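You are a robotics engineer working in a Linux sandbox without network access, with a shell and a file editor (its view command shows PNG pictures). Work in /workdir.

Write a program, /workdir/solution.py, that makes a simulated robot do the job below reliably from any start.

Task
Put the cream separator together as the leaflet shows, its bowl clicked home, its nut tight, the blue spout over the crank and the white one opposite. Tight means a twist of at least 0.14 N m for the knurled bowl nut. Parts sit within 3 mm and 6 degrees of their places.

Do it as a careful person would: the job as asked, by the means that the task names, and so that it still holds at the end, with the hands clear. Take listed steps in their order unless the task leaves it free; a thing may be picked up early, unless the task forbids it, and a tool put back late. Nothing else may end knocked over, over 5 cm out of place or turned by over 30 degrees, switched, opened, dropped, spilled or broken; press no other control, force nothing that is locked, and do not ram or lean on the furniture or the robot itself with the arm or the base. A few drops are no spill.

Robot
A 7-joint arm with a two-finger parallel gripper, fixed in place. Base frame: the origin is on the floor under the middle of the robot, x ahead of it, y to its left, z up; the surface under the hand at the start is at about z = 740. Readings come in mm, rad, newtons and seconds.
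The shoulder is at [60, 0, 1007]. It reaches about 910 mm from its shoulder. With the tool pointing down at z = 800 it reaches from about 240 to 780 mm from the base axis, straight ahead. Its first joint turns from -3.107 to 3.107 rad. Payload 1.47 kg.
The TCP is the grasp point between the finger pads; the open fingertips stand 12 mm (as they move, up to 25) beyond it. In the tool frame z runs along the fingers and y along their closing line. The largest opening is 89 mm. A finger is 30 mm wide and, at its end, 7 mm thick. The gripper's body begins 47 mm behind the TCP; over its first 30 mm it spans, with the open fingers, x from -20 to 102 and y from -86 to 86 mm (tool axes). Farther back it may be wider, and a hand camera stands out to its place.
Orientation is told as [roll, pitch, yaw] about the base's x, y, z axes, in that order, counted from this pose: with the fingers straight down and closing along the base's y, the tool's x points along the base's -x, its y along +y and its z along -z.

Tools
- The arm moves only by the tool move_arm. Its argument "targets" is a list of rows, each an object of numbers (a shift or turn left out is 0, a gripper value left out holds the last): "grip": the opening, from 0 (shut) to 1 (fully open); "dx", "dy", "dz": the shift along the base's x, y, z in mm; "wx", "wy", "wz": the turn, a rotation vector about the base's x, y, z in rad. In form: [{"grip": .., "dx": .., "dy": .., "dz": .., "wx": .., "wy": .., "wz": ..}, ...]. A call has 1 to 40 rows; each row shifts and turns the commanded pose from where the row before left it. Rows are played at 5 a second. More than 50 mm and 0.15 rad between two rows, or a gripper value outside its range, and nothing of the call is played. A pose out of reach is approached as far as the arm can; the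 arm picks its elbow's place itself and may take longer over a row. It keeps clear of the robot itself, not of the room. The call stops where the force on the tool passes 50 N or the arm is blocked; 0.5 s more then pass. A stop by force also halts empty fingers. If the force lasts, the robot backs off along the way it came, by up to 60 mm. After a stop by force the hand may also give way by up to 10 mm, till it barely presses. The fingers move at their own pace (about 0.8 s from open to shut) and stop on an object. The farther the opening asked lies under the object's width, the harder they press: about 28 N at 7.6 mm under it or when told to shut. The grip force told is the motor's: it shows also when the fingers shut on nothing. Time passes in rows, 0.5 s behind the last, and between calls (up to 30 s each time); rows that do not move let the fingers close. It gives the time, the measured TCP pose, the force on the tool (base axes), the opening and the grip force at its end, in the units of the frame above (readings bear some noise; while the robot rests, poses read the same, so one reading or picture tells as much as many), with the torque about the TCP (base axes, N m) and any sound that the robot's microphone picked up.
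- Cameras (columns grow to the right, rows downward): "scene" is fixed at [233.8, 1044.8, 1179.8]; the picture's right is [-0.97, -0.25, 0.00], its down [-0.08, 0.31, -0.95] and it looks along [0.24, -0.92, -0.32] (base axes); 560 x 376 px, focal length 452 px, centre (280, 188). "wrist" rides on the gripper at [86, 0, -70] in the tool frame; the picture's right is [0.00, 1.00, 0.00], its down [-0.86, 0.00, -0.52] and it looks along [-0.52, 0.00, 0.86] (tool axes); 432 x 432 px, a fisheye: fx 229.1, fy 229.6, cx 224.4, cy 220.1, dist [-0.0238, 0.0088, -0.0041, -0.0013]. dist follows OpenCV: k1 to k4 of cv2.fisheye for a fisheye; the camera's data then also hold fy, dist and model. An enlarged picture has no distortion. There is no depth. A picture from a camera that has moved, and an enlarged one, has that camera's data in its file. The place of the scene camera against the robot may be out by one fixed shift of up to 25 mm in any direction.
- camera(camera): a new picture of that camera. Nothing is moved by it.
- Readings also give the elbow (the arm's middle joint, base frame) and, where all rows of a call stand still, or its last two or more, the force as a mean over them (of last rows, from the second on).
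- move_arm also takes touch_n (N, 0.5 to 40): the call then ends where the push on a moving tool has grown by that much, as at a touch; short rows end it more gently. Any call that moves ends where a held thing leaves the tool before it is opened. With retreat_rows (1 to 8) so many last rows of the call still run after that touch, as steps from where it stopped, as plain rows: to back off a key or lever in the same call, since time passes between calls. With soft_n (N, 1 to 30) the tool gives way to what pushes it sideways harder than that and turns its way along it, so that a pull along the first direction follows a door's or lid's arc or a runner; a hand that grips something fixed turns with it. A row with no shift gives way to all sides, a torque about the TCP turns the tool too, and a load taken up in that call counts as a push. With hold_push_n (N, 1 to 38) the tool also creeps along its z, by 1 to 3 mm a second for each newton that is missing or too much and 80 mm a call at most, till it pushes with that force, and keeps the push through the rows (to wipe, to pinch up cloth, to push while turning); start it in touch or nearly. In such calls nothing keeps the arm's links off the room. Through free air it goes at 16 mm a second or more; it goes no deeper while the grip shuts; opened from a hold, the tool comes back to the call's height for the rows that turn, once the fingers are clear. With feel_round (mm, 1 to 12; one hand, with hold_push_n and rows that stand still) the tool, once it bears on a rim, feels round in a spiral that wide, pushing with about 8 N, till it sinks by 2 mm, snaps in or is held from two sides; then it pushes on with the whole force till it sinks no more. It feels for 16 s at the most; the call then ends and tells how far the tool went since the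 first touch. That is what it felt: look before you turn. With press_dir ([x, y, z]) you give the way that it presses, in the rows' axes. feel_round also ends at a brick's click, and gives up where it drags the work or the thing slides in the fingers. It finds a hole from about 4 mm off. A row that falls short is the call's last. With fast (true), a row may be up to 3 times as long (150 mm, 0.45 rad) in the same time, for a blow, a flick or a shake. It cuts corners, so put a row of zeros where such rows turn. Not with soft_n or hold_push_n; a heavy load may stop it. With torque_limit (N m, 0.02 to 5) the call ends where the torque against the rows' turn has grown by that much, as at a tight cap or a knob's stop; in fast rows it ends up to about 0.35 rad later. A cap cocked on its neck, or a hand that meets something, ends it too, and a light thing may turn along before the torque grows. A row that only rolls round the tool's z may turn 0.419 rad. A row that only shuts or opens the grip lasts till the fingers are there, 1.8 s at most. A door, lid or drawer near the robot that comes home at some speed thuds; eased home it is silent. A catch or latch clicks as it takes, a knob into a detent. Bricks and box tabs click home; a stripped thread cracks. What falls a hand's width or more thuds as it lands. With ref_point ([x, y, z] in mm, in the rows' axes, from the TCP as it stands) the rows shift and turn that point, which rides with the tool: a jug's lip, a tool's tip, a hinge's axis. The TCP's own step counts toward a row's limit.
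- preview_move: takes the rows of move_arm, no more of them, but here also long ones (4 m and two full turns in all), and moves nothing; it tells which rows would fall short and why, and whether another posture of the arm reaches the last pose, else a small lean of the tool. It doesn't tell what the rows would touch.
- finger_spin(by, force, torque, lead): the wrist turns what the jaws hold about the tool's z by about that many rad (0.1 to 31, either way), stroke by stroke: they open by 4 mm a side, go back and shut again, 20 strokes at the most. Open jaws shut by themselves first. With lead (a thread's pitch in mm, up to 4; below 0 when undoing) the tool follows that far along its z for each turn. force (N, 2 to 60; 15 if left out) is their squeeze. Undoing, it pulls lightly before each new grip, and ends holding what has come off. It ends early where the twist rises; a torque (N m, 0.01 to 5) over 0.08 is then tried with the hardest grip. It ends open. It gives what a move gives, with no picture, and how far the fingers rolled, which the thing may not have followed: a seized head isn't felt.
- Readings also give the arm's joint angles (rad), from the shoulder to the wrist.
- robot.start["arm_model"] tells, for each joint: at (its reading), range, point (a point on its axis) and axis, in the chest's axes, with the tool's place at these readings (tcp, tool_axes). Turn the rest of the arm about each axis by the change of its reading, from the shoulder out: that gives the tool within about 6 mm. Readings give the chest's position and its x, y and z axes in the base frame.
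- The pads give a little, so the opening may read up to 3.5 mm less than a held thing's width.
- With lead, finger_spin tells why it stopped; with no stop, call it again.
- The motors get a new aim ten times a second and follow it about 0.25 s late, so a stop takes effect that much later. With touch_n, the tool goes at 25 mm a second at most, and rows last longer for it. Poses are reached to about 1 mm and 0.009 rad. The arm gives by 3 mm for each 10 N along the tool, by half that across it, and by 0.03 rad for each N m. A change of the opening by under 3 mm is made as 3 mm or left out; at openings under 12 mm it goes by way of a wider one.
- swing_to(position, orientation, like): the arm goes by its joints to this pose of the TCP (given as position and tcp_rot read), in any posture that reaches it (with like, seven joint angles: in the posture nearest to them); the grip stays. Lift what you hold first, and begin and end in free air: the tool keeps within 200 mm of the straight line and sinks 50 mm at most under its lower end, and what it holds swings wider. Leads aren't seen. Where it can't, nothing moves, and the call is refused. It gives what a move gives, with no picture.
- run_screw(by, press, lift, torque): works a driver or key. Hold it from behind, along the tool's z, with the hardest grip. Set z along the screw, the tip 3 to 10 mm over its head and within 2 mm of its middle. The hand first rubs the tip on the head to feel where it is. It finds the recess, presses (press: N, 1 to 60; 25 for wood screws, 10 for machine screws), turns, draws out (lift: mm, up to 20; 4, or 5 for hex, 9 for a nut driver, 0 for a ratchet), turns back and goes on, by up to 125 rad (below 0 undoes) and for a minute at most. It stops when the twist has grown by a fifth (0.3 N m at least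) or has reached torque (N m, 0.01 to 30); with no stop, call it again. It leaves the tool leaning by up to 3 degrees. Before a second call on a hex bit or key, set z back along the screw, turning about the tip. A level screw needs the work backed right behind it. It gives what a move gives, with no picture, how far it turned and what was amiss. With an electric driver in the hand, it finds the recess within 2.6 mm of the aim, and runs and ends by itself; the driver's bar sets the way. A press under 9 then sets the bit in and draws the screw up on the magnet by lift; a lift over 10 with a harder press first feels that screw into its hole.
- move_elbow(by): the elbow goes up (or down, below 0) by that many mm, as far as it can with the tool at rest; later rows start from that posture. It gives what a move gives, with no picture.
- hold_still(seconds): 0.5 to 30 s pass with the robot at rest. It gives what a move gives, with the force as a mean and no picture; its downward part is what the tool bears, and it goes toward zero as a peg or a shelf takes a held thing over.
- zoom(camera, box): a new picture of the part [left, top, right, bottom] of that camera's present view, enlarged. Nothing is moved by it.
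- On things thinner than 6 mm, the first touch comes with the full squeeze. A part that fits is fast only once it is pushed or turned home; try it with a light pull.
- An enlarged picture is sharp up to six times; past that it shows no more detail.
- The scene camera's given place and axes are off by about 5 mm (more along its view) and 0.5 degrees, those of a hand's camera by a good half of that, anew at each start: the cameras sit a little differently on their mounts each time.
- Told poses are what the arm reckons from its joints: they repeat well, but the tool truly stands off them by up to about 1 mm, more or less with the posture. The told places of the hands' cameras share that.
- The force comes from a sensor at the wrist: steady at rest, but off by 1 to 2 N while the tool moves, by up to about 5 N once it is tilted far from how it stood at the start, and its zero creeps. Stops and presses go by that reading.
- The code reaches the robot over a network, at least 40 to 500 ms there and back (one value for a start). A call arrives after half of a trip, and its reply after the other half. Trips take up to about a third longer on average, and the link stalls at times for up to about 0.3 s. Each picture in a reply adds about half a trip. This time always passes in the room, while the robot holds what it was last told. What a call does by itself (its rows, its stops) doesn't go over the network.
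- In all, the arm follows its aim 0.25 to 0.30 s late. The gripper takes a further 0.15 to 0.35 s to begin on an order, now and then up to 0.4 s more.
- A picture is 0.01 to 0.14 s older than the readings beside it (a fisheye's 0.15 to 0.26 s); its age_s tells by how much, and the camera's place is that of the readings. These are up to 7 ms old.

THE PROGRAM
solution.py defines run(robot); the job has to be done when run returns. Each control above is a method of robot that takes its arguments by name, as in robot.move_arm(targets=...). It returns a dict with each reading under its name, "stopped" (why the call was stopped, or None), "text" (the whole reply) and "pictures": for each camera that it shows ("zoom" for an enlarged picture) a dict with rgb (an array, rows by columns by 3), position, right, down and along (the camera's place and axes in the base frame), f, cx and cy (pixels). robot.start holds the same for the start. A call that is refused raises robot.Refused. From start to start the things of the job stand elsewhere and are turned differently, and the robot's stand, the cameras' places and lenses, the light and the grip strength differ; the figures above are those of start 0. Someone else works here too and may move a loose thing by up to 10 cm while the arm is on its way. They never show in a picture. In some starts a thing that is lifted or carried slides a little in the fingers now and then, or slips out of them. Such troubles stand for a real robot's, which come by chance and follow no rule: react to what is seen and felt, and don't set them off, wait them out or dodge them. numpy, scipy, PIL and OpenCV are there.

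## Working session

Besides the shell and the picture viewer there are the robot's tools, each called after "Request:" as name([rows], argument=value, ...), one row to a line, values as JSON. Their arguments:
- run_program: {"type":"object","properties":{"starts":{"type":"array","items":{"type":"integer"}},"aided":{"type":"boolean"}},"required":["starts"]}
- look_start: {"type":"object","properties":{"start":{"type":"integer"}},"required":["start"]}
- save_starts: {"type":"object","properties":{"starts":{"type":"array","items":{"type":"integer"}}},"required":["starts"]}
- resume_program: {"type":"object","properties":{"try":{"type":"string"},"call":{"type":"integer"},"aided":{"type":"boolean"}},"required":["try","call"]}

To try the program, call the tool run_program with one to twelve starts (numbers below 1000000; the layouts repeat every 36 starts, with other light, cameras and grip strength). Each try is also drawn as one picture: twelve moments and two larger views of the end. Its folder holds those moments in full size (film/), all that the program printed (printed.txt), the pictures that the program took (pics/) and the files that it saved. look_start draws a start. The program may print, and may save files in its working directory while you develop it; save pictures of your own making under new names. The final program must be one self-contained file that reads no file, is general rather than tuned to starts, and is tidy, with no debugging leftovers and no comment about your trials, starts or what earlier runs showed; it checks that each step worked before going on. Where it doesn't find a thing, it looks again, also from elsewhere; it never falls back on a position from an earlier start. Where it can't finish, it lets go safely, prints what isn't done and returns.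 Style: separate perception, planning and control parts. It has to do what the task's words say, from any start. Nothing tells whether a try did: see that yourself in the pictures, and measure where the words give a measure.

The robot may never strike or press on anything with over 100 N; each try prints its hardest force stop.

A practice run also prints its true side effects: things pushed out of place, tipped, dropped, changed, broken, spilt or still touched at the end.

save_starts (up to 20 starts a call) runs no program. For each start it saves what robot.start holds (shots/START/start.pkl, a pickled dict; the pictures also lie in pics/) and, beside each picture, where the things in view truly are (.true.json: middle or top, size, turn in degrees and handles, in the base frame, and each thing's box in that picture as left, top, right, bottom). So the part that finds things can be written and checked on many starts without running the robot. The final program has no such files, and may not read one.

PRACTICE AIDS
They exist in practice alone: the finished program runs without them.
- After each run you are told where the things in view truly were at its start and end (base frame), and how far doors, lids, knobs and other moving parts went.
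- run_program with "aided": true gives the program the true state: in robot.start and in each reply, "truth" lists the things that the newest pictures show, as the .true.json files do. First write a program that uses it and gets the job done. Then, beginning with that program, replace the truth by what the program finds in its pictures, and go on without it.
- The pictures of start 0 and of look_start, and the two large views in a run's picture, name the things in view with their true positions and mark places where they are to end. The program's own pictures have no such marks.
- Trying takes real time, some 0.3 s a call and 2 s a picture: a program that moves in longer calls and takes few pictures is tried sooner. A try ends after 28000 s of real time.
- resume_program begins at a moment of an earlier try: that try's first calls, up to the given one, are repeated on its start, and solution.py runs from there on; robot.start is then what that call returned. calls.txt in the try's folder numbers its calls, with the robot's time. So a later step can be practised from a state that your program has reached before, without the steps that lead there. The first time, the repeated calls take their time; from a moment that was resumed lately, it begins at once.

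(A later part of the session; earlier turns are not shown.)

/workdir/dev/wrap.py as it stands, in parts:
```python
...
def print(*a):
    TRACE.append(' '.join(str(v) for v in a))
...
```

Request:
run_program(starts=[32,33,34,35,80,81,82,83,84,85])

```text
start 32: the program ran to its end; ended at 1312 s after 571 calls; force stops 0; side effects: none; picture: runs/078_start32/film.png
truly, at the start (base frame, mm): bowl ring middle [361.0, 255.0, 753.0], turned -102.0 degrees; disc carrier middle [467.0, 92.0, 768.0], turned -75.0 degrees; separator disc middle [469.0, 436.0, 771.0], turned -90.0 degrees; separator disc middle [469.0, 366.0, 771.0], turned -90.0 degrees; separator disc middle [469.0, 296.0, 771.0], turned -90.0 degrees; separator disc middle [469.0, 226.0, 771.0], turned -90.0 degrees; separator disc middle [553.0, 436.0, 771.0], turned -90.0 degrees; separator disc middle [553.0, 366.0, 771.0], turned -90.0 degrees; separator disc middle [553.0, 296.0, 771.0], turned -90.0 degrees; top disc middle [553.0, 226.0, 777.0], turned -90.0 degrees; bowl hood middle [365.0, 473.0, 768.0], turned -45.0 degrees; skim milk spout middle [379.0, -125.0, 764.0], turned -73.0 degrees; cream spout middle [458.0, -515.0, 756.0], turned 140.0 degrees; float chamber middle [661.0, -87.0, 763.0], turned -60.0 degrees; milk float middle [682.0, 244.0, 750.0], turned -109.0 degrees; milk tank middle [623.0, -319.0, 784.0], turned -91.0 degrees
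truly, at the end (base frame, mm): skim milk spout middle [529.0, 36.0, 892.0], turned -89.0 degrees; cream spout middle [530.0, -35.0, 922.0], turned -90.0 degrees; float chamber middle [530.0, 0.0, 955.0], turned -23.0 degrees; milk tank middle [530.0, 0.0, 1015.0], turned -67.0 degrees; tap plug middle [530.0, 0.0, 1035.0], turned -151.0 degrees
The separator is put together.

start 33: the program ran to its end; ended at 1291 s after 694 calls; force stops 0; side effects: none; picture: runs/078_start33/film.png
truly, at the start (base frame, mm): bowl ring middle [472.0, 157.0, 753.0], turned -112.0 degrees; disc carrier middle [868.0, 131.0, 762.0], turned -23.0 degrees; separator disc middle [593.0, 424.0, 771.0], turned -86.0 degrees; separator disc middle [598.0, 355.0, 771.0], turned -86.0 degrees; separator disc middle [602.0, 285.0, 771.0], turned -86.0 degrees; separator disc middle [607.0, 215.0, 771.0], turned -86.0 degrees; separator disc middle [677.0, 430.0, 771.0], turned -86.0 degrees; separator disc middle [681.0, 360.0, 771.0], turned -86.0 degrees; separator disc middle [686.0, 291.0, 771.0], turned -86.0 degrees; top disc middle [691.0, 221.0, 777.0], turned -86.0 degrees; bowl hood middle [472.0, 360.0, 768.0], turned -95.0 degrees; skim milk spout middle [549.0, -262.0, 764.0], turned -144.0 degrees; cream spout middle [513.0, -525.0, 756.0], turned 55.0 degrees; float chamber middle [750.0, -290.0, 763.0], turned 35.0 degrees; milk float middle [775.0, -126.0, 750.0], turned 18.0 degrees; milk tank middle [731.0, -527.0, 784.0], turned 91.0 degrees
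truly, at the end (base frame, mm): skim milk spout middle [630.0, -16.0, 892.0], turned -90.0 degrees; cream spout middle [631.0, -85.0, 922.0], turned -90.0 degrees; float chamber middle [631.0, -51.0, 955.0], turned 123.0 degrees; milk tank middle [630.0, -50.0, 1015.0], turned 158.0 degrees; tap plug middle [630.0, -50.0, 1035.0], turned -90.0 degrees
The separator is put together.

start 34: the program ran to its end; ended at 1613 s after 736 calls; force stops 0; side effects: none; picture: runs/078_start34/film.png
truly, at the start (base frame, mm): bowl ring middle [406.0, 304.0, 753.0], turned -116.0 degrees; disc carrier middle [514.0, 83.0, 770.0], turned 107.0 degrees; separator disc middle [524.0, 420.0, 771.0], turned -90.0 degrees; separator disc middle [525.0, 350.0, 771.0], turned -90.0 degrees; separator disc middle [525.0, 280.0, 771.0], turned -90.0 degrees; separator disc middle [525.0, 210.0, 771.0], turned -90.0 degrees; separator disc middle [608.0, 420.0, 771.0], turned -90.0 degrees; separator disc middle [609.0, 350.0, 771.0], turned -90.0 degrees; separator disc middle [609.0, 280.0, 771.0], turned -90.0 degrees; top disc middle [609.0, 210.0, 777.0], turned -90.0 degrees; bowl hood middle [428.0, 558.0, 768.0], turned -173.0 degrees; skim milk spout middle [403.0, -213.0, 764.0], turned -81.0 degrees; cream spout middle [424.0, -522.0, 756.0], turned -87.0 degrees; float chamber middle [654.0, -157.0, 763.0], turned 177.0 degrees; milk float middle [684.0, -33.0, 750.0], turned -129.0 degrees; milk tank middle [617.0, -449.0, 784.0], turned 112.0 degrees
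truly, at the end (base frame, mm): skim milk spout middle [529.0, 34.0, 892.0], turned -90.0 degrees; cream spout middle [530.0, -36.0, 922.0], turned -90.0 degrees; float chamber middle [530.0, 0.0, 955.0], turned -141.0 degrees; milk tank middle [530.0, 0.0, 1015.0], turned 165.0 degrees; tap plug middle [530.0, 0.0, 1035.0], turned -67.0 degrees; separator crank middle [530.0, -92.0, 774.0], turned to 0.0 degrees (shut 0.0, open 360.0)
truly, parts that move: separator crank turns from 0 (shut) to 360 (open) degrees: 0 at the start, 0 to 0 on the way, 0 at the end
The separator is put together.

start 35: the program ran to its end; ended at 1072 s after 558 calls; force stops 0; side effects: none; picture: runs/078_start35/film.png
truly, at the start (base frame, mm): bowl ring middle [377.0, 228.0, 753.0], turned -91.0 degrees; disc carrier middle [609.0, 76.0, 769.0], turned -153.0 degrees; separator disc middle [503.0, 467.0, 771.0], turned -92.0 degrees; separator disc middle [501.0, 397.0, 771.0], turned -92.0 degrees; separator disc middle [499.0, 327.0, 771.0], turned -92.0 degrees; separator disc middle [497.0, 257.0, 771.0], turned -92.0 degrees; separator disc middle [587.0, 464.0, 771.0], turned -92.0 degrees; separator disc middle [585.0, 394.0, 771.0], turned -92.0 degrees; separator disc middle [583.0, 324.0, 771.0], turned -92.0 degrees; top disc middle [581.0, 254.0, 777.0], turned -92.0 degrees; bowl hood middle [354.0, 541.0, 768.0], turned -112.0 degrees; skim milk spout middle [423.0, -155.0, 764.0], turned -174.0 degrees; cream spout middle [428.0, -392.0, 756.0], turned 160.0 degrees; float chamber middle [602.0, -147.0, 763.0], turned 91.0 degrees; milk float middle [794.0, 189.0, 750.0], turned -32.0 degrees; milk tank middle [647.0, -306.0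, 784.0], turned 87.0 degrees
truly, at the end (base frame, mm): skim milk spout middle [530.0, 34.0, 892.0], turned -90.0 degrees; cream spout middle [531.0, -34.0, 922.0], turned -89.0 degrees; float chamber middle [530.0, 0.0, 955.0], turned 135.0 degrees; milk tank middle [530.0, -1.0, 1015.0], turned 114.0 degrees; tap plug middle [530.0, -1.0, 1035.0], turned -111.0 degrees; separator crank middle [530.0, -92.0, 774.0], turned to 0.0 degrees (shut 0.0, open 360.0)
truly, parts that move: separator crank turns from 0 (shut) to 360 (open) degrees: 0 at the start, 0 to 0 on the way, 0 at the end
The separator is put together.

start 80: the program ran to its end; ended at 1084 s after 572 calls; force stops 0; side effects: none; picture: runs/078_start80/film.png
truly, at the start (base frame, mm): bowl ring middle [346.0, 328.0, 753.0], turned -86.0 degrees; disc carrier middle [362.0, 27.0, 762.0], turned -60.0 degrees; separator disc middle [500.0, 464.0, 771.0], turned -91.0 degrees; separator disc middle [499.0, 394.0, 771.0], turned -91.0 degrees; separator disc middle [497.0, 324.0, 771.0], turned -91.0 degrees; separator disc middle [495.0, 254.0, 771.0], turned -91.0 degrees; separator disc middle [584.0, 462.0, 771.0], turned -91.0 degrees; separator disc middle [583.0, 392.0, 771.0], turned -91.0 degrees; separator disc middle [581.0, 322.0, 771.0], turned -91.0 degrees; top disc middle [579.0, 252.0, 777.0], turned -91.0 degrees; bowl hood middle [387.0, 574.0, 768.0], turned 32.0 degrees; skim milk spout middle [419.0, -160.0, 764.0], turned 11.0 degrees; cream spout middle [376.0, -358.0, 756.0], turned 83.0 degrees; float chamber middle [628.0, -162.0, 763.0], turned 5.0 degrees; milk float middle [728.0, 289.0, 750.0], turned -43.0 degrees; milk tank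 middle [554.0, -403.0, 784.0], turned -8.0 degrees
truly, at the end (base frame, mm): skim milk spout middle [532.0, 83.0, 892.0], turned -91.0 degrees; cream spout middle [530.0, 15.0, 922.0], turned -90.0 degrees; float chamber middle [531.0, 50.0, 955.0], turned 28.0 degrees; milk tank middle [530.0, 50.0, 1015.0], turned 37.0 degrees; tap plug middle [530.0, 50.0, 1035.0], turned -14.0 degrees; separator crank middle [530.0, -42.0, 774.0], turned to 0.0 degrees (shut 0.0, open 360.0)
truly, parts that move: separator crank turns from 0 (shut) to 360 (open) degrees: 0 at the start, 0 to 0 on the way, 0 at the end
The separator is put together.

start 81: the program ran to its end; ended at 1210 s after 608 calls; force stops 0; side effects: none; picture: runs/078_start81/film.png
truly, at the start (base frame, mm): bowl ring middle [363.0, 318.0, 753.0], turned -115.0 degrees; disc carrier middle [706.0, 464.0, 762.0], turned 91.0 degrees; separator disc middle [534.0, 541.0, 771.0], turned -102.0 degrees; separator disc middle [519.0, 473.0, 771.0], turned -102.0 degrees; separator disc middle [505.0, 404.0, 771.0], turned -102.0 degrees; separator disc middle [490.0, 336.0, 771.0], turned -102.0 degrees; separator disc middle [616.0, 524.0, 771.0], turned -102.0 degrees; separator disc middle [601.0, 456.0, 771.0], turned -102.0 degrees; separator disc middle [587.0, 387.0, 771.0], turned -102.0 degrees; top disc middle [572.0, 319.0, 777.0], turned -102.0 degrees; bowl hood middle [335.0, 484.0, 768.0], turned -93.0 degrees; skim milk spout middle [419.0, -110.0, 764.0], turned -77.0 degrees; cream spout middle [433.0, -393.0, 756.0], turned 56.0 degrees; float chamber middle [595.0, -125.0, 763.0], turned -21.0 degrees; milk float middle [724.0, 367.0, 750.0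], turned -171.0 degrees; milk tank middle [689.0, -372.0, 784.0], turned -94.0 degrees
truly, at the end (base frame, mm): skim milk spout middle [531.0, 135.0, 892.0], turned -91.0 degrees; cream spout middle [531.0, 66.0, 922.0], turned -89.0 degrees; float chamber middle [530.0, 100.0, 955.0], turned 1.0 degrees; milk tank middle [530.0, 100.0, 1015.0], turned -22.0 degrees; tap plug middle [530.0, 100.0, 1035.0], turned -85.0 degrees; separator crank middle [530.0, 8.0, 774.0], turned to 0.0 degrees (shut 0.0, open 360.0)
truly, parts that move: separator crank turns from 0 (shut) to 360 (open) degrees: 0 at the start, 0 to 0 on the way, 0 at the end
The separator is put together.

start 82: the program ran to its end; ended at 1129 s after 601 calls; force stops 0; side effects: none; picture: runs/078_start82/film.png
truly, at the start (base frame, mm): bowl ring middle [474.0, 202.0, 753.0], turned -108.0 degrees; disc carrier middle [531.0, -7.0, 762.0], turned -93.0 degrees; separator disc middle [607.0, 427.0, 771.0], turned -90.0 degrees; separator disc middle [607.0, 357.0, 771.0], turned -90.0 degrees; separator disc middle [608.0, 287.0, 771.0], turned -90.0 degrees; separator disc middle [608.0, 217.0, 771.0], turned -90.0 degrees; separator disc middle [691.0, 428.0, 771.0], turned -90.0 degrees; separator disc middle [691.0, 358.0, 771.0], turned -90.0 degrees; separator disc middle [692.0, 288.0, 771.0], turned -90.0 degrees; top disc middle [692.0, 218.0, 777.0], turned -90.0 degrees; bowl hood middle [473.0, 427.0, 768.0], turned 162.0 degrees; skim milk spout middle [605.0, -268.0, 764.0], turned 5.0 degrees; cream spout middle [536.0, -464.0, 756.0], turned -178.0 degrees; float chamber middle [776.0, -110.0, 763.0], turned -75.0 degrees; milk float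 middle [820.0, 128.0, 750.0], turned -3.0 degrees; milk tank middle [760.0, -526.0, 784.0], turned 100.0 degrees
truly, at the end (base frame, mm): skim milk spout middle [631.0, -15.0, 892.0], turned -91.0 degrees; cream spout middle [631.0, -85.0, 922.0], turned -90.0 degrees; float chamber middle [631.0, -50.0, 955.0], turned -28.0 degrees; milk tank middle [630.0, -50.0, 1015.0], turned 155.0 degrees; tap plug middle [630.0, -50.0, 1035.0], turned -108.0 degrees
The separator is put together.

start 83: the program ran to its end; ended at 1343 s after 617 calls; force stops 0; side effects: none; picture: runs/078_start83/film.png
truly, at the start (base frame, mm): bowl ring middle [444.0, 185.0, 753.0], turned -107.0 degrees; disc carrier middle [797.0, 250.0, 762.0], turned -179.0 degrees; separator disc middle [629.0, 348.0, 771.0], turned -97.0 degrees; separator disc middle [620.0, 278.0, 771.0], turned -97.0 degrees; separator disc middle [612.0, 209.0, 771.0], turned -97.0 degrees; separator disc middle [604.0, 139.0, 771.0], turned -97.0 degrees; separator disc middle [712.0, 338.0, 771.0], turned -97.0 degrees; separator disc middle [704.0, 269.0, 771.0], turned -97.0 degrees; separator disc middle [696.0, 199.0, 771.0], turned -97.0 degrees; top disc middle [687.0, 129.0, 777.0], turned -97.0 degrees; bowl hood middle [480.0, 299.0, 768.0], turned -74.0 degrees; skim milk spout middle [448.0, -131.0, 764.0], turned -62.0 degrees; cream spout middle [450.0, -393.0, 756.0], turned -115.0 degrees; float chamber middle [661.0, -284.0, 763.0], turned -66.0 degrees; milk float middle [770.0, -75.0, 750.0], turned 9.0 degrees; milk tank middle [678.0, -477.0, 784.0], turned -106.0 degrees
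truly, at the end (base frame, mm): skim milk spout middle [630.0, -66.0, 892.0], turned -90.0 degrees; cream spout middle [631.0, -135.0, 922.0], turned -89.0 degrees; float chamber middle [630.0, -101.0, 955.0], turned -54.0 degrees; milk tank middle [630.0, -100.0, 1015.0], turned -80.0 degrees; tap plug middle [630.0, -100.0, 1035.0], turned -3.0 degrees
The separator is put together.

start 84: the program ran to its end; ended at 1236 s after 590 calls; force stops 0; side effects: none; picture: runs/078_start84/film.png
truly, at the start (base frame, mm): bowl ring middle [394.0, 124.0, 753.0], turned -85.0 degrees; disc carrier middle [772.0, 236.0, 762.0], turned -56.0 degrees; separator disc middle [571.0, 407.0, 771.0], turned -95.0 degrees; separator disc middle [565.0, 337.0, 771.0], turned -95.0 degrees; separator disc middle [560.0, 267.0, 771.0], turned -95.0 degrees; separator disc middle [554.0, 197.0, 771.0], turned -95.0 degrees; separator disc middle [654.0, 400.0, 771.0], turned -95.0 degrees; separator disc middle [649.0, 330.0, 771.0], turned -95.0 degrees; separator disc middle [643.0, 260.0, 771.0], turned -95.0 degrees; top disc middle [638.0, 191.0, 777.0], turned -95.0 degrees; bowl hood middle [426.0, 420.0, 768.0], turned -172.0 degrees; skim milk spout middle [516.0, -263.0, 764.0], turned 18.0 degrees; cream spout middle [554.0, -535.0, 756.0], turned 123.0 degrees; float chamber middle [720.0, -179.0, 763.0], turned -128.0 degrees; milk float middle [733.0, 15.0, 750.0], turned -18.0 degrees; milk tank middle [785.0, -490.0, 784.0], turned -30.0 degrees
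truly, at the end (base frame, mm): skim milk spout middle [582.0, -15.0, 892.0], turned -91.0 degrees; cream spout middle [580.0, -85.0, 922.0], turned -90.0 degrees; float chamber middle [580.0, -50.0, 955.0], turned -90.0 degrees; milk tank middle [581.0, -51.0, 1015.0], turned 21.0 degrees; tap plug middle [581.0, -51.0, 1035.0], turned 26.0 degrees
The separator is put together.

start 85: the program ran to its end; ended at 1154 s after 582 calls; force stops 0; side effects: none; picture: runs/078_start85/film.png
truly, at the start (base frame, mm): bowl ring middle [324.0, 192.0, 753.0], turned -102.0 degrees; disc carrier middle [565.0, -123.0, 768.0], turned -144.0 degrees; separator disc middle [438.0, 381.0, 771.0], turned -78.0 degrees; separator disc middle [452.0, 313.0, 771.0], turned -78.0 degrees; separator disc middle [466.0, 244.0, 771.0], turned -78.0 degrees; separator disc middle [480.0, 175.0, 771.0], turned -78.0 degrees; separator disc middle [521.0, 398.0, 771.0], turned -78.0 degrees; separator disc middle [535.0, 329.0, 771.0], turned -78.0 degrees; separator disc middle [549.0, 261.0, 771.0], turned -78.0 degrees; top disc middle [563.0, 192.0, 777.0], turned -78.0 degrees; bowl hood middle [316.0, 344.0, 768.0], turned 127.0 degrees; skim milk spout middle [378.0, -230.0, 764.0], turned -41.0 degrees; cream spout middle [390.0, -482.0, 756.0], turned -8.0 degrees; float chamber middle [614.0, -326.0, 763.0], turned -102.0 degrees; milk float middle [745.0, 197.0, 750.0], turned 113.0 degrees; milk tank middle [624.0, -535.0, 784.0], turned -52.0 degrees
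truly, at the end (base frame, mm): skim milk spout middle [479.0, -15.0, 892.0], turned -89.0 degrees; cream spout middle [480.0, -84.0, 922.0], turned -91.0 degrees; float chamber middle [480.0, -50.0, 955.0], turned -78.0 degrees; milk tank middle [480.0, -50.0, 1015.0], turned 28.0 degrees; tap plug middle [480.0, -50.0, 1035.0], turned -99.0 degrees; separator crank middle [480.0, -142.0, 774.0], turned to 0.0 degrees (shut 0.0, open 360.0)
truly, parts that move: separator crank turns from 0 (shut) to 360 (open) degrees: 0 at the start, 0 to 0 on the way, 0 at the end
The separator is put together.
```

```bash
cd /workdir && cmp solution.py runs/078_start32/solution.py && echo same; timeout 40 python3 - <<'E'
import cv2,glob,numpy as np
ims=[cv2.resize(cv2.imread(f)[600:,20:620],(400,267)) for f in sorted(glob.glob('runs/078_*/film.png'))]
ims+= [np.zeros_like(ims[0])]*2
cv2.imwrite('/tmp/m.png',cv2.vconcat([cv2.hconcat(ims[k:k+4]) for k in (0,4,8)]))
for d in sorted(glob.glob('runs/078_*')):
    c=[l.split()[-1] for l in open(d+'/calls.txt') if l.strip()]
    print(d,len(c),'pictures',c.count('zoom'),'spins',c.count('finger_spin'),'refused',c.count('hold_still'))
E
```

```text
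same
runs/078_start32 571 pictures 159 spins 6 refused 0
runs/078_start33 693 pictures 188 spins 6 refused 1
runs/078_start34 736 pictures 206 spins 6 refused 0
runs/078_start35 558 pictures 155 spins 6 refused 0
runs/078_start80 572 pictures 156 spins 6 refused 0
runs/078_start81 608 pictures 170 spins 6 refused 0
runs/078_start82 601 pictures 165 spins 6 refused 0
runs/078_start83 617 pictures 179 spins 6 refused 0
runs/078_start84 590 pictures 164 spins 6 refused 0
runs/078_start85 582 pictures 166 spins 6 refused 0
```

View /tmp/m.png

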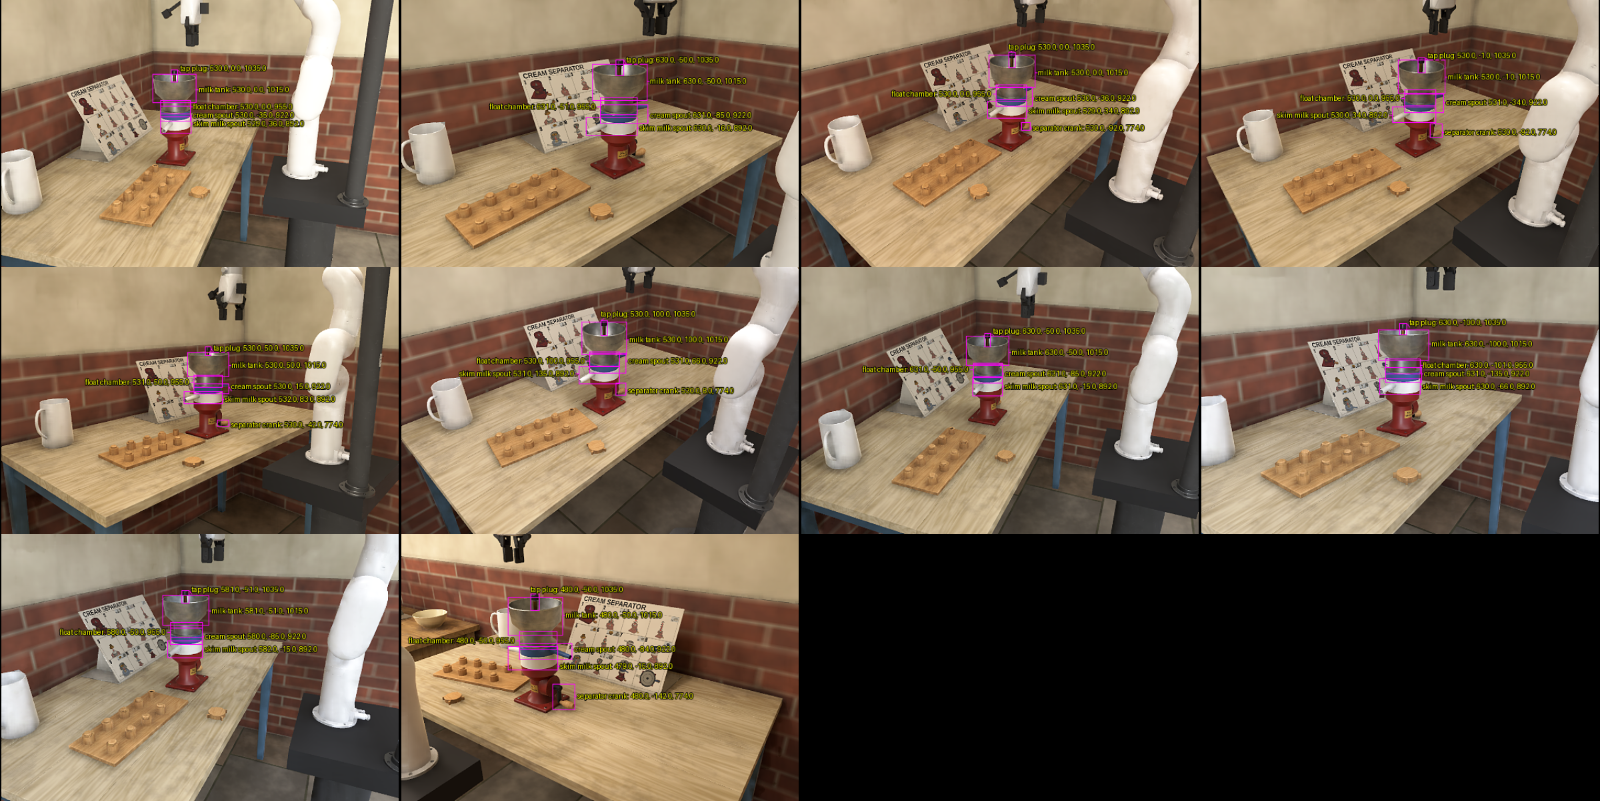

